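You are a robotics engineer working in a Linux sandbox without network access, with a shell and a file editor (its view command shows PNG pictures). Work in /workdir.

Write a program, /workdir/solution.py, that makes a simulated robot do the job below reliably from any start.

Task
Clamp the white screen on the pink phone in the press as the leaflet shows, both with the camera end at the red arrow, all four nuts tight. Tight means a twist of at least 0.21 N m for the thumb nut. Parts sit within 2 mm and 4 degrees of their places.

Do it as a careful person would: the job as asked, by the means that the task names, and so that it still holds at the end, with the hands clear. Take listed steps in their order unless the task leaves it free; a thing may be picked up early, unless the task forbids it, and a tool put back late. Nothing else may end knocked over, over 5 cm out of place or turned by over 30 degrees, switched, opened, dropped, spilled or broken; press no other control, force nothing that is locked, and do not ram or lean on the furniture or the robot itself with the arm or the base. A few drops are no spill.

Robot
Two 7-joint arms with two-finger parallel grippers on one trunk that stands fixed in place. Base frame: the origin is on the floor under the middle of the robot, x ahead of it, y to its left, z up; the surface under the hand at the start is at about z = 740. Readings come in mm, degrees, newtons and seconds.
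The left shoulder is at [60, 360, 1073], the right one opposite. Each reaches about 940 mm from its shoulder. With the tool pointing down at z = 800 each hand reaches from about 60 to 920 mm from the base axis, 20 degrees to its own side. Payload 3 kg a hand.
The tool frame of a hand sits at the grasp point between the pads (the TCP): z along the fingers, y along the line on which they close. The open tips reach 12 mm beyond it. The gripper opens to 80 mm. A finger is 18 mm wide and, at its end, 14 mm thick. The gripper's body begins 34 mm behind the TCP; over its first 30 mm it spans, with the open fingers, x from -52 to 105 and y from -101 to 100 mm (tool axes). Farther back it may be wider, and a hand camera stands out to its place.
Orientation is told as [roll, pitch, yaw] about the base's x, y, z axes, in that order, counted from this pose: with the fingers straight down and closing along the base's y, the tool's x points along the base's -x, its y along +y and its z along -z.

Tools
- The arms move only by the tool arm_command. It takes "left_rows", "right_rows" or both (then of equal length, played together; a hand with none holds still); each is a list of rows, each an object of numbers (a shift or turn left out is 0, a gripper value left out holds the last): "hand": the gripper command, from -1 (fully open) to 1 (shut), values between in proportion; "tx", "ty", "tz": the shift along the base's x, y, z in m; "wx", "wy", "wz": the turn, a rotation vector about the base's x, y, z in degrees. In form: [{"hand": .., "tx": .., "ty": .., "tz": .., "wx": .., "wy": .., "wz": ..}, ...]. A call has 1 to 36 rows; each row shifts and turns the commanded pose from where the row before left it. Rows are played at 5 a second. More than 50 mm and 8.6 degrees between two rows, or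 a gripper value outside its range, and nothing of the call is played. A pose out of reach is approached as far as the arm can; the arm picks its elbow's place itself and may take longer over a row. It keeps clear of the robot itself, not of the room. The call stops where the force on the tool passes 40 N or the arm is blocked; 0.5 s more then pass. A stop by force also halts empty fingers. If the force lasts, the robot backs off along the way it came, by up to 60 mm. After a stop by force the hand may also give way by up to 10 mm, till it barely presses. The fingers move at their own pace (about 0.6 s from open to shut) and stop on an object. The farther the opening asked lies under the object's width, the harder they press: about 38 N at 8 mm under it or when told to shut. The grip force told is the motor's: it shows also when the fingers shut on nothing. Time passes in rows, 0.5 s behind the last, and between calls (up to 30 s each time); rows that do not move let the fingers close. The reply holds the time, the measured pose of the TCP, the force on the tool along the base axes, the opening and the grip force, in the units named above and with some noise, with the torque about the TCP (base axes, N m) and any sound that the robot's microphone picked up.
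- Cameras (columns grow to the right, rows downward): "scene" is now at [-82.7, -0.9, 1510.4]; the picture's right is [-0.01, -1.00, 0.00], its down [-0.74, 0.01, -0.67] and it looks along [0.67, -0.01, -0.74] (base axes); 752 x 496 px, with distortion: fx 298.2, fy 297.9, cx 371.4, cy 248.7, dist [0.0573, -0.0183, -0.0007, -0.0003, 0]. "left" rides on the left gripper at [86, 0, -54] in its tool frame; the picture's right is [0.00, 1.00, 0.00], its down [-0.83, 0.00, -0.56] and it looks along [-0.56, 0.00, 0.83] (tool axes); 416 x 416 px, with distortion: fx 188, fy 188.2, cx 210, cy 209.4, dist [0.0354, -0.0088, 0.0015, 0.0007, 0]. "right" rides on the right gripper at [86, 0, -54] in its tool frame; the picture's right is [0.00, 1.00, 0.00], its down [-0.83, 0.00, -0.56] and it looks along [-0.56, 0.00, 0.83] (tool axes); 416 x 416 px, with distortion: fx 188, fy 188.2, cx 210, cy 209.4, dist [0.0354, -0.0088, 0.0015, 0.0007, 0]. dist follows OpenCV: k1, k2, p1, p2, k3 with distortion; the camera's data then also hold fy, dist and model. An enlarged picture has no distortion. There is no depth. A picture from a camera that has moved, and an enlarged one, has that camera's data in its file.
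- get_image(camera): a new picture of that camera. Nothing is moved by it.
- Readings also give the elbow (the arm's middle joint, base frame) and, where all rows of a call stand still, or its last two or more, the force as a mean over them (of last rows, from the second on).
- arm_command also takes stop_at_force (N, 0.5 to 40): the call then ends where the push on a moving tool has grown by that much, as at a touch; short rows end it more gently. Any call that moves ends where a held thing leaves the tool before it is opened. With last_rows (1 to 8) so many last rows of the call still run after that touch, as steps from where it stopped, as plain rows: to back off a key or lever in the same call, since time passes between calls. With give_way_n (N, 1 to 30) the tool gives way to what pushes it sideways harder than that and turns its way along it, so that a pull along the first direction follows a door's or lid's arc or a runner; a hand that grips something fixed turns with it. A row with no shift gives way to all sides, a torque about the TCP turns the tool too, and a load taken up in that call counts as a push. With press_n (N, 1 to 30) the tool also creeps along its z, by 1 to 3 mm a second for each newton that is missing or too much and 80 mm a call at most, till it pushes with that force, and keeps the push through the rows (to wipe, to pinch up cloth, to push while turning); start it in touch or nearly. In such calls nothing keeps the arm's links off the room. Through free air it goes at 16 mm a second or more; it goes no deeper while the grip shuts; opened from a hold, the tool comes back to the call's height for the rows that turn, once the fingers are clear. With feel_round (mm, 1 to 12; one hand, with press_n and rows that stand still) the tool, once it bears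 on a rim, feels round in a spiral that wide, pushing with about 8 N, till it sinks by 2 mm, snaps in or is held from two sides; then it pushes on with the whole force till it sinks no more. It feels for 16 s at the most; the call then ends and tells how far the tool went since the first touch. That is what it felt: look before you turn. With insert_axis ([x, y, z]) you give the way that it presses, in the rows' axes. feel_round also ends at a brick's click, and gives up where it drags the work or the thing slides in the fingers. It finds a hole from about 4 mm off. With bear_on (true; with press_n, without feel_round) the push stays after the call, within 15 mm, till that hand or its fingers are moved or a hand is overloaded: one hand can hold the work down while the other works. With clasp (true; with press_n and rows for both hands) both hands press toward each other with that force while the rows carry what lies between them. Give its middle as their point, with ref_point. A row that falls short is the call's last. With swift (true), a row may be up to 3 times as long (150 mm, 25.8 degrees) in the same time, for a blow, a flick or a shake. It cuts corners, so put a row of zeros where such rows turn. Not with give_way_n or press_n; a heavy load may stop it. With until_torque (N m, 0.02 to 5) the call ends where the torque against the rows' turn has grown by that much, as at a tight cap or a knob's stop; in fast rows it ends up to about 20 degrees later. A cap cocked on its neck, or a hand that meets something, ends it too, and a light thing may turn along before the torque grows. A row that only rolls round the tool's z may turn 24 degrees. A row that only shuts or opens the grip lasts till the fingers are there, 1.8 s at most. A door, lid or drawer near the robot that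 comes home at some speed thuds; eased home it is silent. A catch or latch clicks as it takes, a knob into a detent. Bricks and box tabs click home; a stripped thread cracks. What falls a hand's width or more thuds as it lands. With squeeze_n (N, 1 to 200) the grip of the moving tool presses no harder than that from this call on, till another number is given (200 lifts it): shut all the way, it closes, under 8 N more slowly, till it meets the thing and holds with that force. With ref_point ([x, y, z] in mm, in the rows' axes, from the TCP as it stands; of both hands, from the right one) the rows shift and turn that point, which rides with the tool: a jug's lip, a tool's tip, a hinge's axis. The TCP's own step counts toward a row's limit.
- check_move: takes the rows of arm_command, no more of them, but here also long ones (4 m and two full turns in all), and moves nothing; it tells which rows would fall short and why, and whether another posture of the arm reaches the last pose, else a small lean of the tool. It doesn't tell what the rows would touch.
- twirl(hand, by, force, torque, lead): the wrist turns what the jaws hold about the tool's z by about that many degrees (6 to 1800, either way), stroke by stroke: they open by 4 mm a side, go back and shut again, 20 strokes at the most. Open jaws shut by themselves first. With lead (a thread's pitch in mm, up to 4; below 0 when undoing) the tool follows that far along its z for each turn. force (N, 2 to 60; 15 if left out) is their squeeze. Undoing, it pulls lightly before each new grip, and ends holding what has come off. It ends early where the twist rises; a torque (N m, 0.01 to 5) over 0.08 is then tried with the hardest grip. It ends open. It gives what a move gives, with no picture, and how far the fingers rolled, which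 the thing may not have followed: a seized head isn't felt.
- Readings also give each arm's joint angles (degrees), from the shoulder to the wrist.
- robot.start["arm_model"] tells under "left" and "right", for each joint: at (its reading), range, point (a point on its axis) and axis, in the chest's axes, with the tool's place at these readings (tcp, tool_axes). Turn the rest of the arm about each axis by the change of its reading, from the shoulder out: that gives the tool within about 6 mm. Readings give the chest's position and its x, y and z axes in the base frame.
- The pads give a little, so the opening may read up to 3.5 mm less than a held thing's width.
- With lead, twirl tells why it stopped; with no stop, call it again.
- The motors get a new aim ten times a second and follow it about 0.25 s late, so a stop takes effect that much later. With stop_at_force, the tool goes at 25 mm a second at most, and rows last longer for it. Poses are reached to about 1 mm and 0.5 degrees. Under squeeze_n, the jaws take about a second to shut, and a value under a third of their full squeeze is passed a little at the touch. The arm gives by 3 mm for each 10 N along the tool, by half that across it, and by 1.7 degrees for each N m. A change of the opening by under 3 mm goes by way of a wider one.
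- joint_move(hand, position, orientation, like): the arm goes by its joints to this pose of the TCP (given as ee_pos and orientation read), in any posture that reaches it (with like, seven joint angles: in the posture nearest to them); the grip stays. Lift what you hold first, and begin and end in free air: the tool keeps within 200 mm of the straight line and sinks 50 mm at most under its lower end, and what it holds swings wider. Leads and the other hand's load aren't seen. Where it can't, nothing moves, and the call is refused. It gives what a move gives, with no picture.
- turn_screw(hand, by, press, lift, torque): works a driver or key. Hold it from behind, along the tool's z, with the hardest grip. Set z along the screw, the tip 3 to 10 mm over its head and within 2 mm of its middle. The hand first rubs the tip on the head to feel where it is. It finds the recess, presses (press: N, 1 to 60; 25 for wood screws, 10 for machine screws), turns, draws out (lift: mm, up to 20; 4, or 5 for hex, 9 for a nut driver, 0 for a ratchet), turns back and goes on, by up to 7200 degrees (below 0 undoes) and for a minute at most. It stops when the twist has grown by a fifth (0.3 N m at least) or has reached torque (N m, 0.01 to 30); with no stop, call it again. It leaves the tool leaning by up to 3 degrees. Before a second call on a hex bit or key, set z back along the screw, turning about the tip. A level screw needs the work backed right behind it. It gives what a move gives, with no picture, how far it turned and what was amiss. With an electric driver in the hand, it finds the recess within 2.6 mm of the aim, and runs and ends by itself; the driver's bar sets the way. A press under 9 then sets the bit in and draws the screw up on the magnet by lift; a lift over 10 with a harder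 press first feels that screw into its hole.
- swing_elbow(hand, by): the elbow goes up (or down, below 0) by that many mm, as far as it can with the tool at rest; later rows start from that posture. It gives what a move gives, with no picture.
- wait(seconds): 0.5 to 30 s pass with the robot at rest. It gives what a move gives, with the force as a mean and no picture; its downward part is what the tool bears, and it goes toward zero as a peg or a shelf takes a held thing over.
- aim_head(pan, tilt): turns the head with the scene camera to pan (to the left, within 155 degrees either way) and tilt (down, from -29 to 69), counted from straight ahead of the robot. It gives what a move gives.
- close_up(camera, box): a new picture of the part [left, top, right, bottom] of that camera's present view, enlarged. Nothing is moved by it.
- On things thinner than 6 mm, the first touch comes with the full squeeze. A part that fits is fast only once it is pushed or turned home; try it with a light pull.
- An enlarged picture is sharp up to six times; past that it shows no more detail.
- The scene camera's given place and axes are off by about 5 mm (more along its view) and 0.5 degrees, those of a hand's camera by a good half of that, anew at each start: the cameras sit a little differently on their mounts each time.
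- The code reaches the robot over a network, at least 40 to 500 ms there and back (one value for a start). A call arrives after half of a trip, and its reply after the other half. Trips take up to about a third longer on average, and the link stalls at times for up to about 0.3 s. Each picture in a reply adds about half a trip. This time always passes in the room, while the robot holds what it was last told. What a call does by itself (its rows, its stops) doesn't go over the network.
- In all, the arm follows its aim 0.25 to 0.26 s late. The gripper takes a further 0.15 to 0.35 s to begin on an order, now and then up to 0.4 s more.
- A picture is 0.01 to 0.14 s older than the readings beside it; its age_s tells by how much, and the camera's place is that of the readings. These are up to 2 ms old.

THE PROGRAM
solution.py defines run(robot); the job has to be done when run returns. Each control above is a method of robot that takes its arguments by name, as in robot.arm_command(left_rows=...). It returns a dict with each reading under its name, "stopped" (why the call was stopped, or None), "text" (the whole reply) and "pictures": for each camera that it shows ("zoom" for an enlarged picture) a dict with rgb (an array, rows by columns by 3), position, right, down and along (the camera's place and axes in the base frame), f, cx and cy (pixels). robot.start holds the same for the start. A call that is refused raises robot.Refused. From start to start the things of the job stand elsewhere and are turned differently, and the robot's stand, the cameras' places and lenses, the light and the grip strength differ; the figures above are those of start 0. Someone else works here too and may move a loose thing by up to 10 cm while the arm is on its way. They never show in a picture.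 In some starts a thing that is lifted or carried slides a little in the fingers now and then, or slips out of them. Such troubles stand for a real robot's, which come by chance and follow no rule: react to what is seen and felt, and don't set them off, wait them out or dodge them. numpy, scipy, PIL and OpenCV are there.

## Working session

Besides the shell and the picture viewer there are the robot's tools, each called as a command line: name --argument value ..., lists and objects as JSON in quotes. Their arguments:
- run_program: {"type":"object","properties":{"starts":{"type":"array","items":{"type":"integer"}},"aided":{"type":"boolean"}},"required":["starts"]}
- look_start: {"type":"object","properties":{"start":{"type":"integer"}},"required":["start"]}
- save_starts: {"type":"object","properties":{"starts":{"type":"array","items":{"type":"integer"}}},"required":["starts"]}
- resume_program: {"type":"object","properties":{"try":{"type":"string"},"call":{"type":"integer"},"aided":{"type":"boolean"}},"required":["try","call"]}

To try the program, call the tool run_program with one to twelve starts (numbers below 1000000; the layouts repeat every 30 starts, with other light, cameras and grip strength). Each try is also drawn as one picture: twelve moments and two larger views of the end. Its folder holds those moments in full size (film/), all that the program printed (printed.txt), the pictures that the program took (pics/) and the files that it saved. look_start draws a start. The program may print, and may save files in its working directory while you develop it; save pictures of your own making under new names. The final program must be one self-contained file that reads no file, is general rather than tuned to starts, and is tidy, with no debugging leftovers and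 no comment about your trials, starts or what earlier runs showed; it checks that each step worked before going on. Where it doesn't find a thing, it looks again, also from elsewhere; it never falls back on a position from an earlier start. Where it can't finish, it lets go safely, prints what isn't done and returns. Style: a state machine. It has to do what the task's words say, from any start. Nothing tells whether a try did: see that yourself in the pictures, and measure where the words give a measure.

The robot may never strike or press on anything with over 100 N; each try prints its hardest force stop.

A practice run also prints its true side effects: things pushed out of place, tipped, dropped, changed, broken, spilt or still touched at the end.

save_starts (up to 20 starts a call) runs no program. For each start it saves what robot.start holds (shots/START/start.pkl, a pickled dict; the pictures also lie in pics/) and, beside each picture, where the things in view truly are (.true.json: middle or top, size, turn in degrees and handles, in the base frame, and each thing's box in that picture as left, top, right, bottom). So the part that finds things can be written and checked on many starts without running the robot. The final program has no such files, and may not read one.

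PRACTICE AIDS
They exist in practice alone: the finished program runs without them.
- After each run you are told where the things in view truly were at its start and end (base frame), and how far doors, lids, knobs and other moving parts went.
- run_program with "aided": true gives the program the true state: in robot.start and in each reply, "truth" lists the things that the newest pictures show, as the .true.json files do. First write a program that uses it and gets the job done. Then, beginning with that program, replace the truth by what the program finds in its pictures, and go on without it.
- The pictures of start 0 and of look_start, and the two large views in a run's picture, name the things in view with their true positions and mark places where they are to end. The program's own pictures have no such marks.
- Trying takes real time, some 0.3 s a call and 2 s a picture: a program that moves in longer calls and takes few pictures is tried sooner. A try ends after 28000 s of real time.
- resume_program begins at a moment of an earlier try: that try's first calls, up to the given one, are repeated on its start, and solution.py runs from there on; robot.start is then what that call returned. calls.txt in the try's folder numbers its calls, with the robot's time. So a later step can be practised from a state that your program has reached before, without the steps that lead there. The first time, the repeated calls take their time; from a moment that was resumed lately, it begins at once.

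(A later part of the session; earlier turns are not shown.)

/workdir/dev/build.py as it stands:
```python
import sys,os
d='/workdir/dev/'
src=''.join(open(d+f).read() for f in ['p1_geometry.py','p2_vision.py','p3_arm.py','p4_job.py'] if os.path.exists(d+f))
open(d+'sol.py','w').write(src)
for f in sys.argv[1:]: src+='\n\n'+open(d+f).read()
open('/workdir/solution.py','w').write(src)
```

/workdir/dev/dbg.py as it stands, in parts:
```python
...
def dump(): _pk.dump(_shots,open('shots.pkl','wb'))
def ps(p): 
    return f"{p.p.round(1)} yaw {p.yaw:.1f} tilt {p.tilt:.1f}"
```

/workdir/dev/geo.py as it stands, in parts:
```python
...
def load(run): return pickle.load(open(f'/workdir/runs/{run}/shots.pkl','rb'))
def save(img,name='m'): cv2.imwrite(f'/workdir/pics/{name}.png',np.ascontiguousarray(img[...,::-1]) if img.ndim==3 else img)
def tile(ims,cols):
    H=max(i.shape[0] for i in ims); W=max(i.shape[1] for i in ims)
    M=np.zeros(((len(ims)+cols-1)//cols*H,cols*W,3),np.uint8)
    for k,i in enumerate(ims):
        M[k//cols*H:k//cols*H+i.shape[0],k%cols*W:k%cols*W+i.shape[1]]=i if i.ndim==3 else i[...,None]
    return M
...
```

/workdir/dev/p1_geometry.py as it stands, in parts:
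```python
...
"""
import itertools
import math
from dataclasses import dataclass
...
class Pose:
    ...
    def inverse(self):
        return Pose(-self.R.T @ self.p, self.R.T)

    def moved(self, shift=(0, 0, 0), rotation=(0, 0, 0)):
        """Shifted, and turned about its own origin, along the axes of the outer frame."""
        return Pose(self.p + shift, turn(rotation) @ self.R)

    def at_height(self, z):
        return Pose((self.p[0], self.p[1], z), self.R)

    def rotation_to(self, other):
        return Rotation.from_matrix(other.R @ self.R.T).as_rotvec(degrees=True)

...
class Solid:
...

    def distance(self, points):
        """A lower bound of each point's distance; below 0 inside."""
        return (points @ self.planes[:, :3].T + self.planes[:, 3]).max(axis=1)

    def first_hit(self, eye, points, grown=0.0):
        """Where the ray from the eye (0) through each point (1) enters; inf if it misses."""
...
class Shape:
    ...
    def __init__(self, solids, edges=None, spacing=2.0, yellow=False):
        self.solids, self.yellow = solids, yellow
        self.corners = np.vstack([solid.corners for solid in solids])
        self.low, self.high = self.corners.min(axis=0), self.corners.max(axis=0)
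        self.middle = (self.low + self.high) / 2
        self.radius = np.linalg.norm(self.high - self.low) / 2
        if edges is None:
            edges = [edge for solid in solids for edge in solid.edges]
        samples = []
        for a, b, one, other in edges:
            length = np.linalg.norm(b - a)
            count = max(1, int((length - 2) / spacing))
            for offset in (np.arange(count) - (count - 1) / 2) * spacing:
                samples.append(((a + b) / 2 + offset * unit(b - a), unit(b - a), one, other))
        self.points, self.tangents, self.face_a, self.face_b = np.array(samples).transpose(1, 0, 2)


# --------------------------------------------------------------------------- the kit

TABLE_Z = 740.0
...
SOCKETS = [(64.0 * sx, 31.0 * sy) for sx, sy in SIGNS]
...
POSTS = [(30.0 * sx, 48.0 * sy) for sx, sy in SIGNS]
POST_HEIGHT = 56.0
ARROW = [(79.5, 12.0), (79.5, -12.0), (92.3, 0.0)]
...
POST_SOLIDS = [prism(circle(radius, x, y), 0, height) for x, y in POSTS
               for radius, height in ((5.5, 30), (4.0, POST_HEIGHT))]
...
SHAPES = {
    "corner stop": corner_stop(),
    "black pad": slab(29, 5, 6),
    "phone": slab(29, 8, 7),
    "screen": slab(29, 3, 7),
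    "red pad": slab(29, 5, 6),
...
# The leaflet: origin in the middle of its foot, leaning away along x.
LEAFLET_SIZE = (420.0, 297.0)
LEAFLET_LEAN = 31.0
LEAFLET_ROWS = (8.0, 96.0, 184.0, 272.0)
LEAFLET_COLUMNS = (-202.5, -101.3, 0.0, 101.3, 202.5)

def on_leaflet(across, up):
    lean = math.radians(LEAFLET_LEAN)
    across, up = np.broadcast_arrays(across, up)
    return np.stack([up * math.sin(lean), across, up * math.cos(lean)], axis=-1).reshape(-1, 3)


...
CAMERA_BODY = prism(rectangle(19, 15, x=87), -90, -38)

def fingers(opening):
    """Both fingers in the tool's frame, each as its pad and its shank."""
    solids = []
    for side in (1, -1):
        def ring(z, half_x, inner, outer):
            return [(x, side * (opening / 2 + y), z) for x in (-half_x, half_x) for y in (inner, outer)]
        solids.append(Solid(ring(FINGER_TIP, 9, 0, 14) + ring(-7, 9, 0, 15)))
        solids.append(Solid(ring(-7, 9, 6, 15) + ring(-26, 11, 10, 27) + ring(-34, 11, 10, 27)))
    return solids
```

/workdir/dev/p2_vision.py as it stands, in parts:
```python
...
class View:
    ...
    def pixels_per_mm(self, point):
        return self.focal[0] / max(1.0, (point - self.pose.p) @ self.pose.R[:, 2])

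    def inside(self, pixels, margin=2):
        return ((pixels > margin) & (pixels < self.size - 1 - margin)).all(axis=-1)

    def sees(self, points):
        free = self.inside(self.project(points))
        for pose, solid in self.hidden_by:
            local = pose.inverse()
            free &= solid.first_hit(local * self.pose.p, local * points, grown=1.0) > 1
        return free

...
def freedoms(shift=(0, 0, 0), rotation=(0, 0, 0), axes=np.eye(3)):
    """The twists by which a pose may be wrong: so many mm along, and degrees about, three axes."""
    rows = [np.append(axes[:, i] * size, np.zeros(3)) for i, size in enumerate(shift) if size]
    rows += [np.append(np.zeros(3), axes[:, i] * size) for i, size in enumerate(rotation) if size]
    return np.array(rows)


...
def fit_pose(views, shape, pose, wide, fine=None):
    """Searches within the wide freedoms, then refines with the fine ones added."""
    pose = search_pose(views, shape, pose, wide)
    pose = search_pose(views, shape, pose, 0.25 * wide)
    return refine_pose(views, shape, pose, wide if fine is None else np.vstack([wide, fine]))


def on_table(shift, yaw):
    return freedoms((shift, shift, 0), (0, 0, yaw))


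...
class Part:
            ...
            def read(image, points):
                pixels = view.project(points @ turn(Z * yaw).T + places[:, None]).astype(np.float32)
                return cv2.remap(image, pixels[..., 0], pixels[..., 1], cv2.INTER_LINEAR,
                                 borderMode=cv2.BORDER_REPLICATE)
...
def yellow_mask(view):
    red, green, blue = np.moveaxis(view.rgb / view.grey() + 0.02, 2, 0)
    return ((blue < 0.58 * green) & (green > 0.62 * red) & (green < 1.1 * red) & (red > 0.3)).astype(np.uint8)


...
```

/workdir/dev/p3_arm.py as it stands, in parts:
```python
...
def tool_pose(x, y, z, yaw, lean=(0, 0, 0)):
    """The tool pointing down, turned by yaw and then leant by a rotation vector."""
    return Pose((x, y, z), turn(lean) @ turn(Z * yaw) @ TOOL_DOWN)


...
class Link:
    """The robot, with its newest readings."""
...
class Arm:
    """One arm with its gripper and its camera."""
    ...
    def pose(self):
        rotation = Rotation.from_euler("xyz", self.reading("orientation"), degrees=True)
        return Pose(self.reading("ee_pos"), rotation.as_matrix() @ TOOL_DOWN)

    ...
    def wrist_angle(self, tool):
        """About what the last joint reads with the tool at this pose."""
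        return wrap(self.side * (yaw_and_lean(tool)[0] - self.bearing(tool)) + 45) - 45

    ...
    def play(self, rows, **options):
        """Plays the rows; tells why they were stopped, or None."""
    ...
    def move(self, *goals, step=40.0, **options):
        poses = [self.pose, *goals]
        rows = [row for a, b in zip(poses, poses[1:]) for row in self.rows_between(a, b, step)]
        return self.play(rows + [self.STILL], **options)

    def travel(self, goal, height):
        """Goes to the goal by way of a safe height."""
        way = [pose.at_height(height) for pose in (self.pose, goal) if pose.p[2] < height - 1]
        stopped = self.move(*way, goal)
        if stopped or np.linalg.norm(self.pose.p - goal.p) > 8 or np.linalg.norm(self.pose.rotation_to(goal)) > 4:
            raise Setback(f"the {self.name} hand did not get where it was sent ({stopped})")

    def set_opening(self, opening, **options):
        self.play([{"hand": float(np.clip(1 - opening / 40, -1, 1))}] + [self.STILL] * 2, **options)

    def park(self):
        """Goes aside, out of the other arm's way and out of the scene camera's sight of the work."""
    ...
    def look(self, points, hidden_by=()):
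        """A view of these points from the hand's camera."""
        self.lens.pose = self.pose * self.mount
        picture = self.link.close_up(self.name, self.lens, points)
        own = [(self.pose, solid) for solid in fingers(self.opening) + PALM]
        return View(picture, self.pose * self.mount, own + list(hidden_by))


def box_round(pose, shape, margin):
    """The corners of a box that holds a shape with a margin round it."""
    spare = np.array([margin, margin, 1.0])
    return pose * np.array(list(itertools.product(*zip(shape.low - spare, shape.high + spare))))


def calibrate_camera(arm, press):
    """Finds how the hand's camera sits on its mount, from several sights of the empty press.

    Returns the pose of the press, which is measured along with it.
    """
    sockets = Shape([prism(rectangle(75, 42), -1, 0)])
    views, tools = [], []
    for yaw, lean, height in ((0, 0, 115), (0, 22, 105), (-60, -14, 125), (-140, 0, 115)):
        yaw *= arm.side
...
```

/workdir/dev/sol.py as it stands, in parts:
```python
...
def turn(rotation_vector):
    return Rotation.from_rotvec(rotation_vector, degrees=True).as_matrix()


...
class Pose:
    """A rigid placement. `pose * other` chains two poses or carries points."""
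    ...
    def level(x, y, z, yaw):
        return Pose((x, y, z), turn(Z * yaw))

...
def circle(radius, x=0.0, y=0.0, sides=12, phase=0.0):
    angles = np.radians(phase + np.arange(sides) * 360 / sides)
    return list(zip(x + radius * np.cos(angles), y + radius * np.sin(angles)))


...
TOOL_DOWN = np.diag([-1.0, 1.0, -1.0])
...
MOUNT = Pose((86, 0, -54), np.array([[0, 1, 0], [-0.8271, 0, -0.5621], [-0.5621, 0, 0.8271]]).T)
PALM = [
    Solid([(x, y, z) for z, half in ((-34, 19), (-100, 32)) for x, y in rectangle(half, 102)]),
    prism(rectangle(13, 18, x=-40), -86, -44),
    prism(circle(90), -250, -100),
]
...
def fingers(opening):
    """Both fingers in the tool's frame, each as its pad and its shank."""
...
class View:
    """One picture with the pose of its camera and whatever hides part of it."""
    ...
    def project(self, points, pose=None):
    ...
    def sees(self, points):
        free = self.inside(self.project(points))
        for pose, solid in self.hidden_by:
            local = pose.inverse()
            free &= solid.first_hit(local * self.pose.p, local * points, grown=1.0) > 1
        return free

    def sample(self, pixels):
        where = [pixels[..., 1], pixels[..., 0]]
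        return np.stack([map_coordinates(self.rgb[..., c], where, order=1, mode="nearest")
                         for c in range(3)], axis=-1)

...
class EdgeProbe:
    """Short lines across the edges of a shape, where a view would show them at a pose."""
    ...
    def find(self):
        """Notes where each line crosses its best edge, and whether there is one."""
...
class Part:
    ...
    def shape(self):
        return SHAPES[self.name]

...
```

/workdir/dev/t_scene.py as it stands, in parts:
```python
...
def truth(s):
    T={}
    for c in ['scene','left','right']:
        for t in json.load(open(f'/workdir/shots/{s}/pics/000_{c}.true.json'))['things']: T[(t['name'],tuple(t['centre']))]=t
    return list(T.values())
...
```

```bash
cd /workdir; cut -c1-700 runs/009_start0/printed.txt | head -16; cd dev; python3 -c "
import geo
S=geo.load('009_start0')
geo.save(geo.tile([S[i]['pic']['rgb'] for i in (0,1,2,3,4,5,10,11)],4))
"
```

```text
   arm_c r  2.4 [449.5, -459.1, 1018.8] [0.0, 0.0, -0.1] F [0.2, -0.3, -0.2] Tz 0.01 w 80.2 0.1 j7 -10.6  
   joint r  3.2 [449.6, -459.8, 1019.8] [0.0, 0.0, 0.0] F [-0.2, -0.4, 0.0] Tz -0.02 w 80.2 0.0 j7 -9.7  
   arm_c l  5.8 [746.1, -12.8, 866.8] [0.0, 0.0, 0.0] F [-0.4, -0.1, -0.8] Tz -0.01 w 80.0 0.1 j7 31.1  
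  [shot 0]
   arm_c l  8.0 [695.3, 39.0, 861.9] [0.2, 21.8, 0.3] F [-0.5, -0.8, 0.1] Tz 0.0 w 80.0 0.0 j7 25.9  
  [shot 1]
   arm_c l  11.6 [718.7, -28.8, 878.0] [0.2, -13.8, -60.6] F [0.5, 0.4, 0.1] Tz 0.0 w 80.0 0.0 j7 -26.2  
  [shot 2]
   arm_c l  14.8 [679.3, -44.1, 868.8] [-0.2, 0.0, -139.7] F [-0.4, 0.1, 0.0] Tz 0.01 w 80.0 0.1 j7 -93.0  
  [shot 3]
calib left [-3.12  1.31 -2.9  -0.51 -0.08  0.19  1.8  -4.41  0.02 -0.07] [714.91 -20.16 754.02] -90.18 548 0.094
[ 86.54856989  -3.1231888  -57.13750435] [[-0.003496186479388025, -0.8220402142371651, -0.569463328807937], [0.9999935934003937, -0.0033114541315776695, -0.0013592018621861113], [-0.0007684331029799914, -0.5694644325075723, 0.8220465252158144]]
{'stopped': None, 'text': 'left hand would fall short: row 1 (row 1: the arm is stretched; short by 219.0 mm and 0.0 degrees; no clear posture reaches the last pose from here)', 'left hand would fall short': 'row 1 (row 1: the arm is stretched; short by 219.0 mm and 0.0 degrees; no clear posture reaches the last pose from here)', 'truth': [{'name': 'corner stop', 'centre': [532.0, 54.0, 755.0], 'size': [20.0, 20.0, 31.0], 'yaw': 84.0, 'tilt': 0, 'foot_top_z': [740.0, 771.0]}, {'name': 'corner stop', 'centre': [551.0, -94.0, 755.0], 'size': [20.0, 20.0, 31.0], 'yaw': -130.0, 'tilt': 0, 'foot_top_z': [740.0, 771.0]}, {'name': 'corner stop', 'centre': [461.0, 97.0, 755.0], 'size': [20.0, 20.0, 
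{'stopped': None, 'text': 'every row is in reach', 'every row is in reach': '', 'truth': [{'name': 'corner stop', 'centre': [532.0, 54.0, 755.0], 'size': [20.0, 20.0, 31.0], 'yaw': 84.0, 'tilt': 0, 'foot_top_z': [740.0, 771.0]}, {'name': 'corner stop', 'centre': [551.0, -94.0, 755.0], 'size': [20.0, 20.0, 31.0], 'yaw': -130.0, 'tilt': 0, 'foot_top_z': [740.0, 771.0]}, {'name': 'corner stop', 'centre': [461.0, 97.0, 755.0], 'size': [20.0, 20.0, 31.0], 'yaw': 145.0, 'tilt': 0, 'foot_top_z': [740.0, 771.0]}, {'name': 'corner stop', 'centre': [512.0, 1.0, 755.0], 'size': [20.0, 20.0, 31.0], 'yaw': 175.0, 'tilt': 0, 'foot_top_z': [740.0, 771.0]}, {'name': 'black rubber pad', 'centre': [540.0, 185
   arm_c l  20.7 [699.8, 61.1, 899.8] [-0.1, -0.1, 0.1] F [-0.1, 0.1, -0.3] Tz 0.02 w 80.0 0.0 j7 27.9  
  [shot 4]
```

View /workdir/pics/m.png

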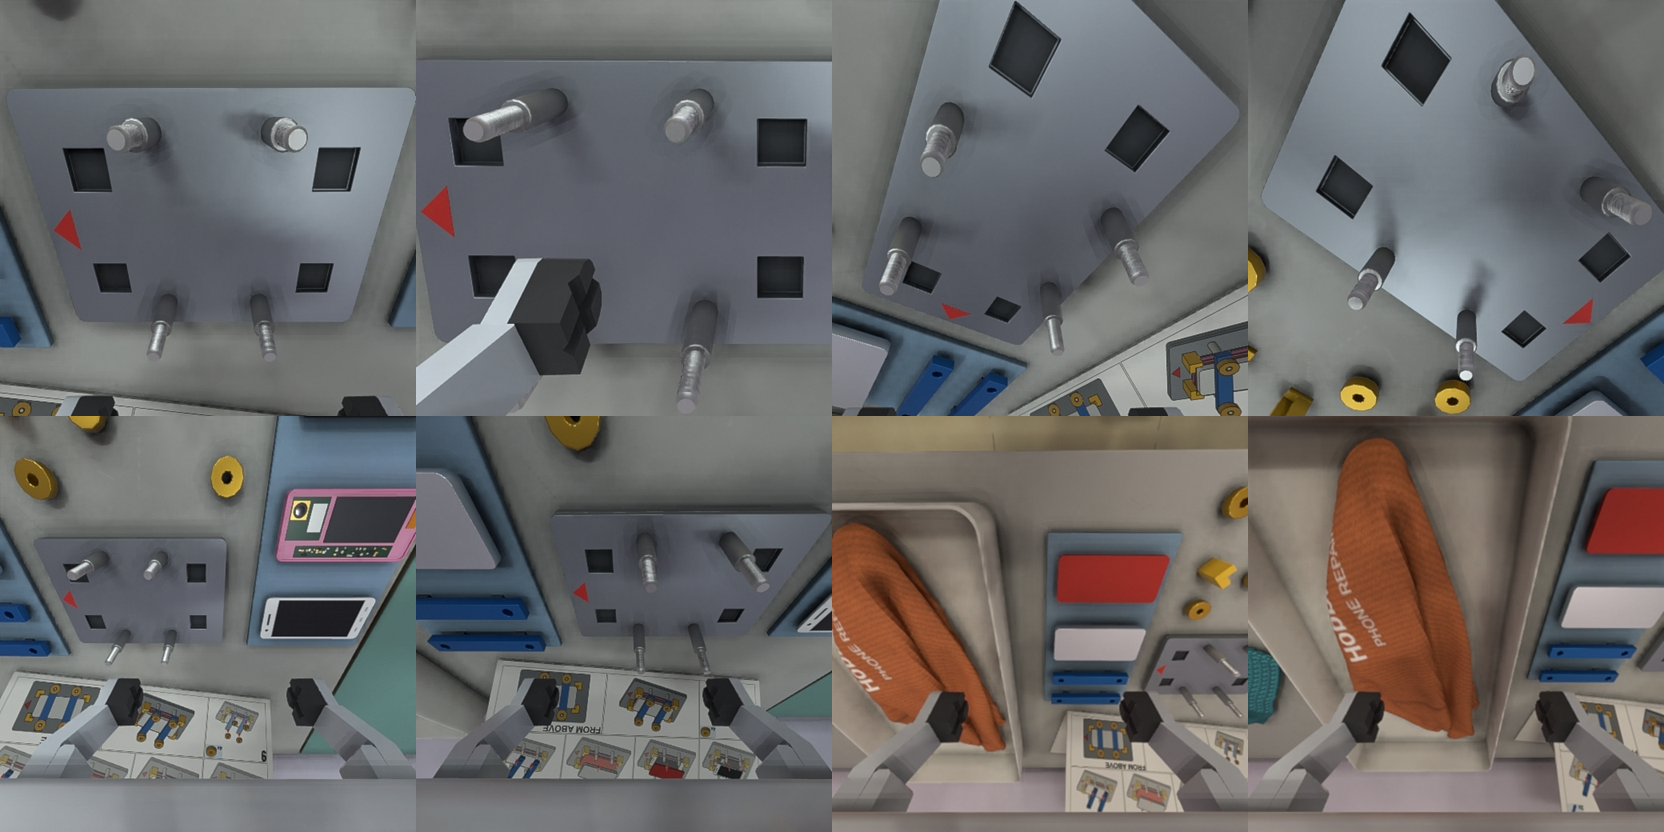

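```bash
cd /workdir/dev; cat > tv.py <<'E'
import sol,geo,re,cv2,numpy as np
from sol import *
def mount(v): return MOUNT*Pose(v[:3],turn(v[3:6]))
def mounts(run):
    M={}
    for l in open(f'/workdir/runs/{run}/printed.txt'):
        m=re.match(r'calib (\w+) \[([^\]]*)\]',l)
        if m: M[m[1]]=mount(np.array(m[2].split(),float))
    return M
def tool(s): return Pose(s['pos'],Rotation.from_euler('xyz',s['ori'],degrees=True).as_matrix()@TOOL_DOWN)
def view(s,M,extra=()):
    if s['hand']=='scene': return View(s['pic'])
    t=tool(s); return View(s['pic'],t*M[s['hand']],[(t,x) for x in fingers(s['width'])+PALM]+list(extra))
def draw(im,v,shape,pose,col=(0,255,0),k=1):
    for so in shape.solids:
        for a,b,_,_ in so.edges:
            p=np.rint(((v.project(pose*np.array([a,b]))+.5)*k-.5)*16).astype(int); cv2.line(im,tuple(p[0]),tuple(p[1]),col,1,cv2.LINE_AA,4)
def dots(im,v,shape,pose,k=1):
    pr=EdgeProbe(v,shape,pose,.5).find(); e=np.abs(pr.found)/pr.scale
    for p,g,x in zip(pr.pixels,pr.good,e):
        cv2.circle(im,tuple(np.rint(((p+.5)*k-.5)*16).astype(int)),16,(0,255,0) if g and x<max(.45,1.2/pr.scale) else (255,0,0),-1,cv2.LINE_AA,4)
def big(s,k=2): return cv2.resize(np.ascontiguousarray(s['pic']['rgb']),None,fx=k,fy=k,interpolation=cv2.INTER_CUBIC)
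def ps(p): return f"{p.p.round(1)} yaw {p.yaw:.1f} tilt {p.tilt:.1f}"
E
cat > /tmp/a.py <<'E'
import sys; sys.path.insert(0,'/workdir/dev')
from tv import *
from scipy.optimize import minimize
from scipy.ndimage import gaussian_filter
S=geo.load('009_start0'); M=mounts('009_start0')
V=[view(S[i],M) for i in (4,5,10,11,12,2,8)]
def pts(x):
    a=np.vstack([np.stack([np.linspace(-195,195,80),np.full(80,u)],1) for u in (8,96,184)]+[np.stack([np.full(40,c),np.linspace(12,180,40)],1) for c in (-202.5,101.3,202.5)]+[np.stack([np.full(20,c),np.linspace(100,180,20)],1) for c in (-101.3,0)]+[np.stack([np.full(20,-50.6),np.linspace(12,90,20)],1)])*x[5]/100
    l=np.radians(x[4]); return Pose.level(*x[:4])*np.stack([a[:,1]*np.sin(l),a[:,0],a[:,1]*np.cos(l)],1)
R=[]
for v in V:
    g=v.rgb.mean(2); p=cv2.morphologyEx(g,cv2.MORPH_CLOSE,np.ones((5,5))); R.append(np.minimum((p-g)/(p+5),.12))
best=None
for x0 in ([879,-40,740,-10.8,31,100],[872,-38,745,-10.8,31,99],[870,-38,742,-10.8,28,99]):
  x=np.array(x0,float)
  for sg in (2.5,1.5,.7):
    B=[gaussian_filter(r,sg) for r in R]; m=[v.sees(pts(x)) for v in V]
    def f(x):
        P=pts(x); return -sum(map_coordinates(b,v.project(P[k]).T[::-1],order=1).sum() for v,b,k in zip(V,B,m))
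    r=minimize(f,x,method='Nelder-Mead',options=dict(initial_simplex=x+np.vstack([np.zeros(6),np.diag([2,2,2,.5,1,.5])*sg]),maxfev=1500)); x=r.x
  print(x.round(2),r.fun)
  if best is None or r.fun<best[0]: best=(r.fun,x)
x=best[1]
ims=[]
for i,v in zip((4,10,11),(V[0],V[2],V[3])):
    im=big(S[i],1.3)
    for p in v.project(pts(x)): cv2.circle(im,tuple(np.rint(p*1.3).astype(int)),1,(255,0,0),-1)
    ims.append(im)
geo.save(geo.tile(ims,3))
# tray rim: rectify shots 10, 11 at several heights and compare
for z in range(770,850,5):
    g=np.stack(np.meshgrid(np.arange(560,720,2.),np.arange(-400,-300,.5),[z],indexing='ij'),-1)[:,:,0]
    a,b=[v.sample(v.project(g)).mean(2).mean(0) for v in (V[2],V[3])]
    da,db=np.diff(a),np.diff(b)
    print(z,round(np.corrcoef(da,db)[0,1],2),-400+.5*a.argmax(),-400+.5*b.argmax(),end=' | ')
E
python3 /tmp/a.py
```

```text
[873.48 -41.67 737.03  -9.77  29.79  98.92] -55.70103073120117
[873.48 -41.68 737.03  -9.77  29.79  98.92] -55.7010498046875
[873.48 -41.68 737.04  -9.77  29.79  98.92] -55.70100784301758
770 -0.15 -362.5 -335.5 | 775 -0.15 -361.0 -337.5 | 780 -0.14 -359.5 -339.5 | 785 -0.11 -358.0 -341.5 | 790 0.08 -356.5 -343.5 | 795 -0.03 -355.0 -345.5 | 800 -0.08 -353.5 -348.0 | 805 0.01 -352.0 -350.0 | 810 0.31 -350.5 -352.0 | 815 0.01 -349.0 -354.0 | 820 -0.08 -347.5 -356.0 | 825 0.07 -346.0 -358.0 | 830 0.05 -345.0 -360.0 | 835 -0.08 -343.5 -362.0 | 840 -0.17 -342.0 -364.0 | 845 -0.12 -340.5 -366.0 | 
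```

View /workdir/pics/m.png

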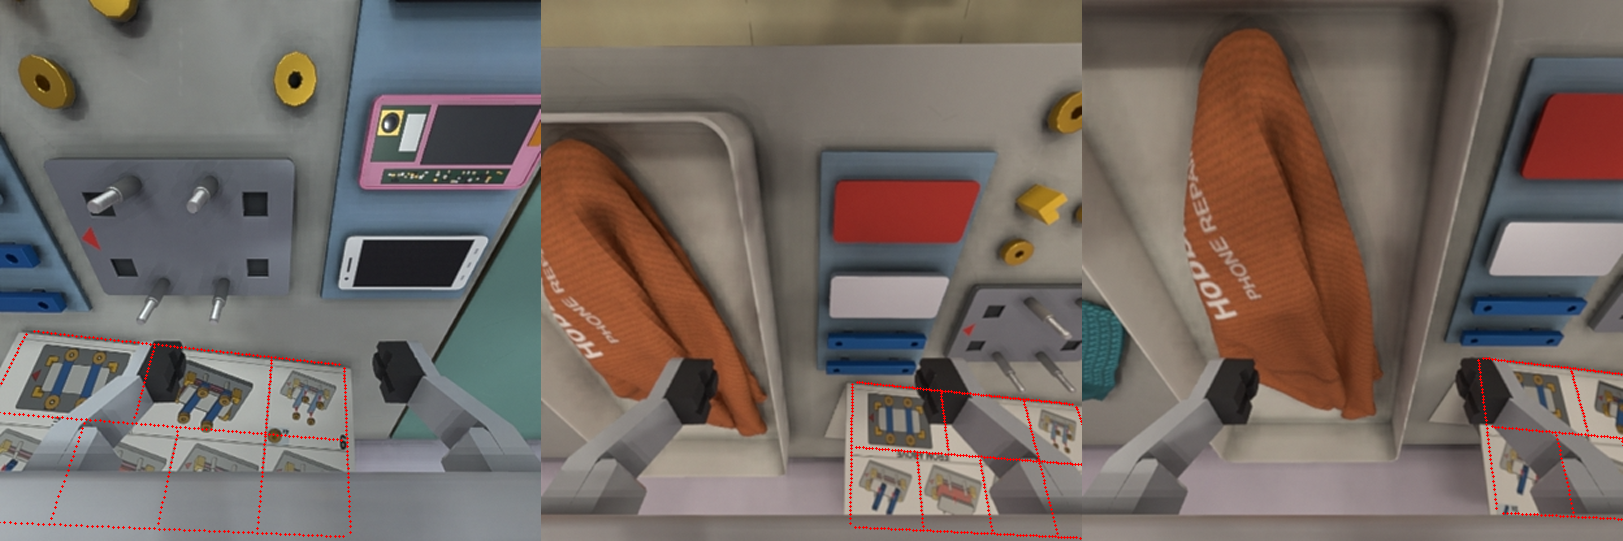

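```bash
cd /workdir/dev; sed -i 's/for u in (8,96,184)\]/for u in (-1,8,96,184)]/; s/for x0 in (.*):/for x0 in ([877,-42,744,-9.8,30,99],[878,-42,743,-9.8,30,99.5]):/; s/for sg in (2.5,1.5,.7)/for sg in (1.2,.7)/' /tmp/a.py; python3 /tmp/a.py | head -2
cat > /tmp/b.py <<'E'
import sys; sys.path.insert(0,'/workdir/dev')
from tv import *
from t_scene import truth
ims=[]
for s in range(10):
    v=View(geo.load(f'007_start{s}')[1]); T=truth(s)
    red=[t for t in T if 'red' in t['name']][0]; B=Pose.level(*red['centre'][:2],808,red['yaw']+90)
    x,y=np.meshgrid(np.arange(420,-130,-1.25),np.arange(120,-280,-1.25),indexing='ij')
    px=v.project(B*np.stack([x,y,0*x],-1)).astype(np.float32)
    im=cv2.remap(np.ascontiguousarray(geo.load(f'007_start{s}')[1]['rgb']),px[...,0],px[...,1],cv2.INTER_CUBIC)
    for yy,c in ((0,(0,255,0)),(-106,(255,0,0))): cv2.line(im,(int((120-yy)/1.25),int((420-250)/1.25)),(int((120-yy)/1.25),int((420+30)/1.25)),c,1)
    ims.append(im)
    print(s,red['centre'],red['yaw'],set(t['foot_top_z'][0] for t in T if 'nut' in t['name']))
geo.save(geo.tile(ims,5))
E
python3 /tmp/b.py
```

```text
[878.54 -42.17 745.03 -10.01  30.02  99.08] -73.66744232177734
[878.55 -42.18 745.02 -10.01  29.99  99.08] -73.59071350097656
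0 [559.0, -220.0, 757.0] -91.0 {740.0}
1 [518.0, -203.0, 757.0] -90.0 {740.0}
2 [574.0, -237.0, 757.0] -88.0 {740.0}
3 [524.0, -190.0, 757.0] -89.0 {740.0}
4 [477.0, -165.0, 757.0] -93.0 {740.0}
5 [423.0, -327.0, 757.0] -85.0 {740.0}
6 [494.0, -282.0, 757.0] -92.0 {740.0}
7 [463.0, -292.0, 757.0] -85.0 {740.0}
8 [574.0, -283.0, 757.0] -88.0 {740.0}
9 [443.0, -255.0, 757.0] -90.0 {740.0}
```

View /workdir/pics/m.png

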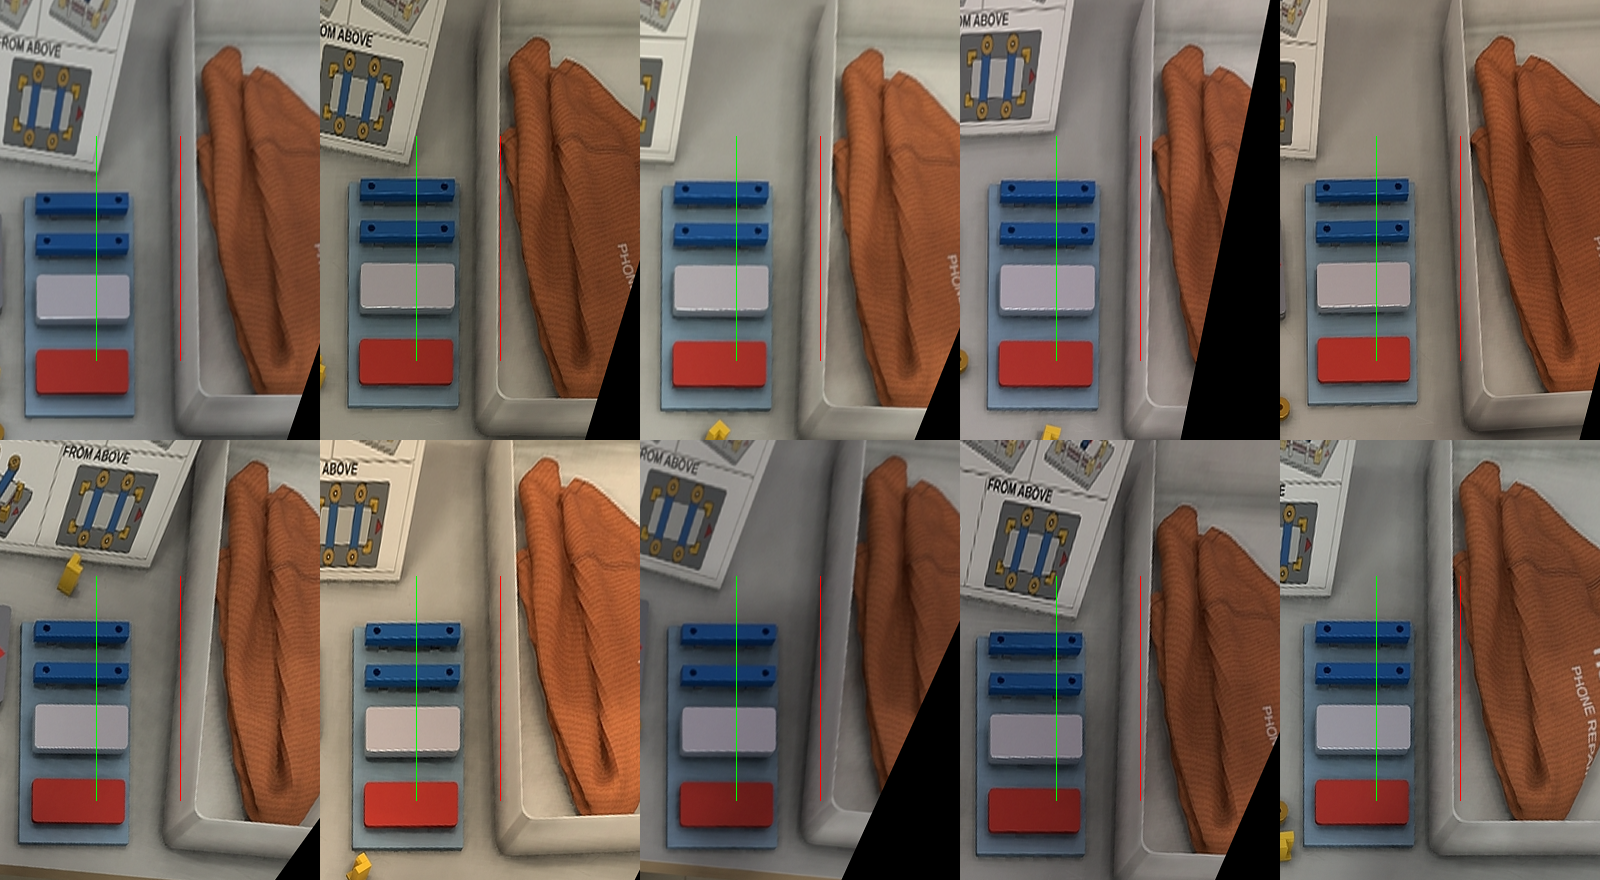

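```bash
cd /workdir/dev; python3 - <<'E'
s=open('p1_geometry.py').read()
s=s.replace('''LEAFLET_SIZE = (420.0, 297.0)
LEAFLET_LEAN = 31.0
LEAFLET_ROWS = (8.0, 96.0, 184.0, 272.0)
LEAFLET_COLUMNS = (-202.5, -101.3, 0.0, 101.3, 202.5)''','''LEAFLET_SIZE = (420.0, 300.0)
LEAFLET_LEAN = 30.0
LEAFLET_FOOT = 5.0
LEAFLET_ROWS = (7.9, 95.1, 182.3, 269.5)
LEAFLET_COLUMNS = (-200.6, -100.3, 0.0, 100.3, 200.6)''')
s=s.replace("up * math.cos(lean)], axis","LEAFLET_FOOT + up * math.cos(lean)], axis").replace("POST_HEIGHT = 56.0","POST_HEIGHT = 55.0")
open('p1_geometry.py','w').write(s)
E
python3 build.py
cat > /tmp/b.py <<'E'
import sys; sys.path.insert(0,'/workdir/dev')
from tv import *
from t_scene import truth
ims=[]
for s in (0,2,6,7):
    pic=geo.load(f'007_start{s}')[1]; v=View(pic); T=truth(s); m=yellow_mask(v)
    for t in [t for t in T if 'nut' in t['name']][:3]+[t for t in T if 'stop' in t['name']][:1]:
        c=v.project(np.array(t['centre'])).astype(int); sl=np.s_[c[1]-22:c[1]+22,c[0]-22:c[0]+22]
        ims.append(cv2.resize(pic['rgb'][sl],None,fx=4,fy=4,interpolation=cv2.INTER_NEAREST)); ims.append(cv2.resize(m[sl]*255,None,fx=4,fy=4,interpolation=cv2.INTER_NEAREST))
geo.save(geo.tile(ims,8))
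E
python3 /tmp/b.py
```

```text
(no output)
```

View /workdir/pics/m.png

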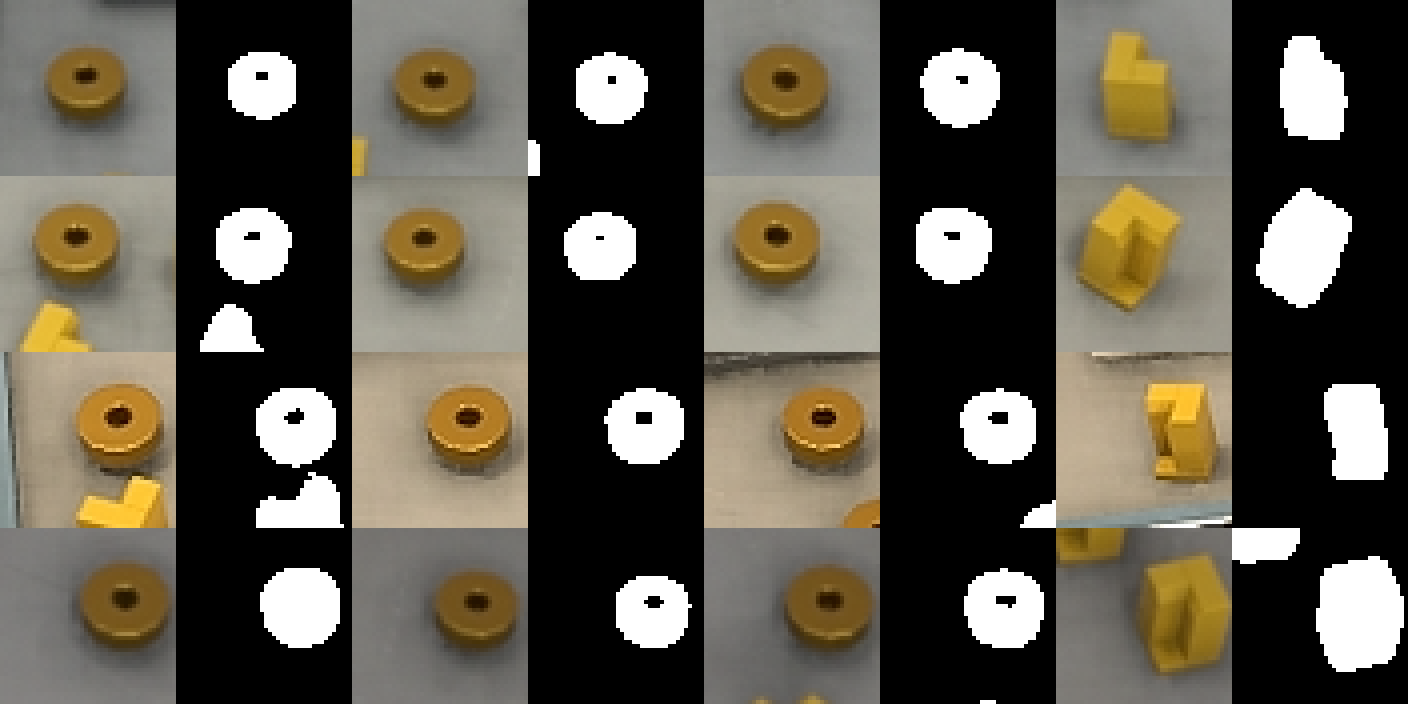

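```bash
cd /workdir/dev; cat > /tmp/b.py <<'E'
import sys; sys.path.insert(0,'/workdir/dev')
from tv import *
S=geo.load('005_start0'); M={'left':mount(np.array([-2.56,1.85,-2.59,-.28,-.21,.03]))}
print([(i,s['tag'],s['hand']) for i,s in enumerate(S)])
ims=[]
for s in S:
    if 'nut' in s['tag'] and s['hand']=='left':
        v=view(s,M); im=big(s,1.3); print(s['pos'],s['ori'])
        c=min([(603,73,0),(561,-33,164),(482,-101,77),(604,-89,-59)],key=lambda c:np.linalg.norm(v.project(np.array([c[0],c[1],747.]))-208))
        ims.append(im.copy()); draw(im,v,SHAPES['thumb nut'],Pose.level(c[0],c[1],740,c[2]),k=1.3); ims.append(im)
S=geo.load('009_start0'); ims.append(cv2.resize(S[3]['pic']['rgb'][350:416,80:240],None,fx=3.3,fy=3.3))
geo.save(geo.tile(ims[-6:],3))
E
python3 /tmp/b.py
```

```text
[(0, 'g0', 'left'), (1, 'g1', 'left'), (2, 'g2', 'right'), (3, 'g2', 'right'), (4, 'g3', 'right'), (5, 'g3', 'right'), (6, 'g3', 'right'), (7, 'g4', 'right'), (8, 'g5', 'right'), (9, 'stop', 'left'), (10, 'stop', 'left'), (11, 'stop', 'left'), (12, 'stop', 'left'), (13, 'stop', 'left'), (14, 'stop', 'left'), (15, 'stop', 'left'), (16, 'stop', 'left'), (17, 'stop', 'left'), (18, 'stop', 'left'), (19, 'stop', 'left'), (20, 'stop', 'left'), (21, 'stop', 'left'), (22, 'stop', 'left'), (23, 'stop', 'left'), (24, 'stop', 'left'), (25, 'post', 'left'), (26, 'post', 'left')]
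```

View /workdir/pics/m.png

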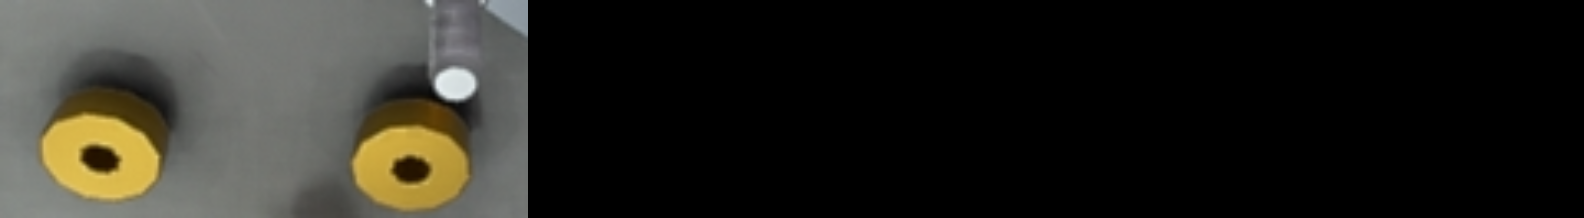

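```bash
cd /workdir/dev; cat > /tmp/b.py <<'E'
import sys; sys.path.insert(0,'/workdir/dev')
from tv import *
S=geo.load('005_start0'); M={'left':mount(np.array([-2.56,1.85,-2.59,-.28,-.21,.03]))}
ims=[]
for i,s in enumerate(S):
    if s['hand']=='left' and i>8:
        v=view(s,M); 
        c=min([(603,73,0),(561,-33,164),(482,-101,77),(604,-89,-59)],key=lambda c:np.linalg.norm(v.project(np.array([c[0],c[1],747.]))-208))
        P=np.array([c[0],c[1],747.])
        if np.linalg.norm(v.project(P)-208)>100 or v.pixels_per_mm(P)<3: continue
        im=big(s,1.2); print(i,s['pos'],s['ori'],c)
        draw(im,v,SHAPES['thumb nut'],Pose.level(c[0],c[1],740,c[2]),k=1.2); ims.append(im)
geo.save(geo.tile(ims[-6:],3))
E
python3 /tmp/b.py
```

```text
Traceback (most recent call last):
  File "/tmp/b.py", line 7, in <module>
    v=view(s,M);
  File "/workdir/dev/tv.py", line 13, in view
    t=tool(s); return View(s['pic'],t*M[s['hand']],[(t,x) for x in fingers(s['width'])+PALM]+list(extra))
                                                                   ~~~~~~~^^^^^^^^^^^^
  File "/workdir/dev/sol.py", line 240, in fingers
    solids.append(Solid(ring(FINGER_TIP, 9, 0, 14) + ring(-7, 9, 0, 15)))
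                        ~~~~^^^^^^^^^^^^^^^^^^^^^^
  File "/workdir/dev/sol.py", line 239, in ring
    return [(x, side * (opening / 2 + y), z) for x in (-half_x, half_x) for y in (inner, outer)]
                        ~~~~~~~~^~~
TypeError: unsupported operand type(s) for /: 'NoneType' and 'int'
```

View /workdir/pics/m.png

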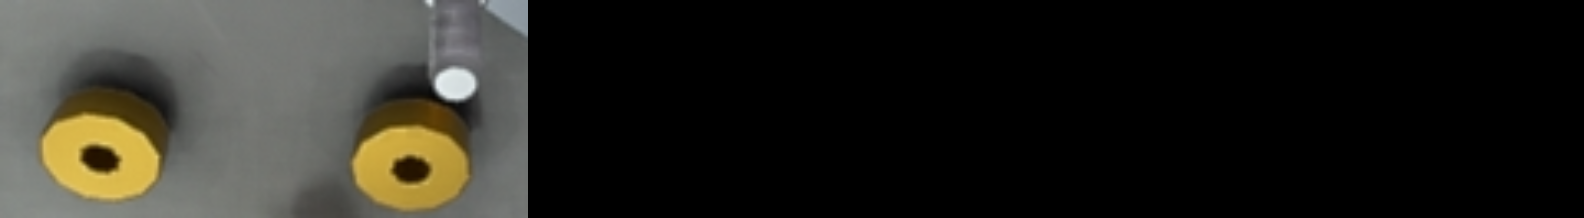

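```bash
cd /workdir/dev; python3 - <<'E'
s=open('p1_geometry.py').read()
s=s.replace("import itertools\n","import copy\nimport itertools\n")
s=s.replace('''    def distance(self, points):
        """A lower bound of each point's distance; below 0 inside."""
        return (points @ self.planes[:, :3].T + self.planes[:, 3]).max(axis=1)
''','''    def at(self, pose):
        placed = copy.copy(self)
        normals = self.planes[:, :3] @ pose.R.T
        placed.corners = pose * self.corners
        placed.planes = np.column_stack([normals, self.planes[:, 3] - normals @ pose.p])
        return placed

    def clearance(self, other):
        """A lower bound of the gap between two bodies; below 0 if they may overlap."""
        return max((b.corners @ a.planes[:, :3].T + a.planes[:, 3]).min(axis=0).max()
                   for a, b in ((self, other), (other, self)))
''')
s=s.replace('''        self.points, self.tangents, self.face_a, self.face_b = np.array(samples).transpose(1, 0, 2)
''','''        self.points, self.tangents, self.face_a, self.face_b = np.array(samples).transpose(1, 0, 2)

    def at(self, pose):
        return [solid.at(pose) for solid in self.solids]
''')
s=s.replace("def fingers(opening):","@functools.cache\ndef fingers(opening):").replace("import itertools\n","import functools\nimport itertools\n")
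s=s.replace('''    return solids
''','''    return solids


def gripper_at(tool, opening, with_camera=True):
    return [solid.at(tool) for solid in fingers(round(opening)) + PALM + [CAMERA_BODY] * with_camera]
''')
open('p1_geometry.py','w').write(s)
s=open('p2_vision.py').read()
s=s.replace('''        for pose, solid in self.hidden_by:
            local = pose.inverse()
            free &= solid.first_hit(local * self.pose.p, local * points, grown=1.0) > 1
''','''        for solid in self.hidden_by:
            free &= solid.first_hit(self.pose.p, points, grown=1.0) > 1
''')
open('p2_vision.py','w').write(s)
s=open('p3_arm.py').read()
s=s.replace('''        own = [(self.pose, solid) for solid in fingers(self.opening) + PALM]
''','''        own = gripper_at(self.pose, self.opening, with_camera=False)
''')
s=s.replace("def calibrate_camera(arm, press):","def calibrate_camera(arm, press):")
open('p3_arm.py','w').write(s)
s=open('tv.py').read()
s=s.replace("[(t,x) for x in fingers(s['width'])+PALM]","gripper_at(t,s['width'] or 80,False)")
open('tv.py','w').write(s)
E
cat > xlib.py <<'E'
ML=MOUNT*Pose((-3.12,1.31,-2.9),turn((-.51,-.08,.19))); MR=MOUNT*Pose((-.8,-3.25,2.72),turn((-.27,-.09,-.05)))
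PR=Pose.level(714.95,-20.1,753.8,-90)
def run(robot):
    try:
        link=Link(robot); L,R=Arm(link,'left'),Arm(link,'right'); L.mount=ML; R.mount=MR
        explore(robot,link,L,R)
    finally: dump()
def G(z,yaw,lean=(0,0,0)): return tool_pose(0,0,z,yaw,lean)
def pick(A,name,pose,g,width,margin=10,**kw):
    sh=SHAPES[name]; t=pose*g
    A.set_opening(width+margin)
    A.travel(t.at_height(855),860)
    v=A.look(box_round(pose,sh,12)); p,q=fit_pose([v],sh,pose,on_table(6,5),freedoms((0,0,1))); print(name,'seen',ps(p),round(q,2))
    t=p.at_height(pose.p[2])*g
    A.move(t.moved((0,0,25)))
    A.move(t,step=5,stop_at_force=8)
    A.set_opening(0,**kw); A.play([A.STILL]*2)
    held=A.pose.inverse()*p.at_height(pose.p[2])
    A.move(A.pose.moved((0,0,10)),step=5); A.move(A.pose.at_height(860))
    return held
def inhand(A,name,held):
    sh=SHAPES[name]; p=A.pose*held
    v=A.look(box_round(p,sh,6)); ax=A.pose.R
    p2,q=fit_pose([v],sh,p,freedoms((4,0,4),(0,6,0),ax),freedoms((0,1,0),(1,0,1),ax))
    h=A.pose.inverse()*p2; print('held',held.p.round(1),'->',h.p.round(1),held.rotation_to(h).round(1),round(q,2))
    return h
def check(A,name,seat,hid=()):
    sh=SHAPES[name]; v=A.look(box_round(seat,sh,10),hid)
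    p,q=fit_pose([v],sh,seat,on_table(3,4),freedoms((0,0,2),(2,2,0))); print('check',name,ps(seat.inverse()*p),round(q,2))
E
cat > x2.py <<'E'
def explore(robot,link,L,R):
    R.park()
    # nut and board from the side
    for t in (tool_pose(500,-101,800,0,(0,-35,0)),):
        L.travel(t,900); L.look(box_round(Pose.level(561,-33,740,0),SHAPES['thumb nut'],5))
    L.travel(tool_pose(470,185,815,0,(0,-20,0)),900); L.look(box_round(Pose.level(540,185,750,-90),SHAPES['black pad'],25))
    stops=[(532,54,84),(551,-94,-130),(461,97,145),(512,1,175)]
    seats=[PR*Pose.level(x,y,-5,90*i) for i,(x,y) in enumerate(SOCKETS)]
    best=None
    for perm in itertools.permutations(range(4)):
        o=[]
        for (x,y,yaw),i in zip(stops,perm):
            gy=-90-seats[i].yaw; t=Pose.level(x,y,740,yaw)*G(29,gy); o.append(abs(L.wrist_angle(t)+45))
        if best is None or max(o)<best[0]: best=(max(o),perm)
    print(best)
    for (x,y,yaw),i in zip(stops,best[1]):
        held=pick(L,'corner stop',Pose.level(x,y,740,yaw),G(29,-90-seats[i].yaw),20)
        L.travel((seats[i]*held.inverse()).at_height(860),860)
        held=inhand(L,'corner stop',held)
        t=seats[i]*held.inverse()
        L.move(t.moved((0,0,22))); L.move(t.moved((0,0,8)),step=5)
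        L.play([L.STILL]*10,press_n=8,feel_round=4)
        print('seated',ps(seats[i].inverse()*L.pose*held))
        L.set_opening(28); L.move(L.pose.moved((0,0,15)),step=8); L.move(L.pose.at_height(855))
        check(L,'corner stop',seats[i],[s.at(PR) for s in POST_SOLIDS])
E
python3 build.py dbg.py xlib.py x2.py
```

```text
(no output)
```

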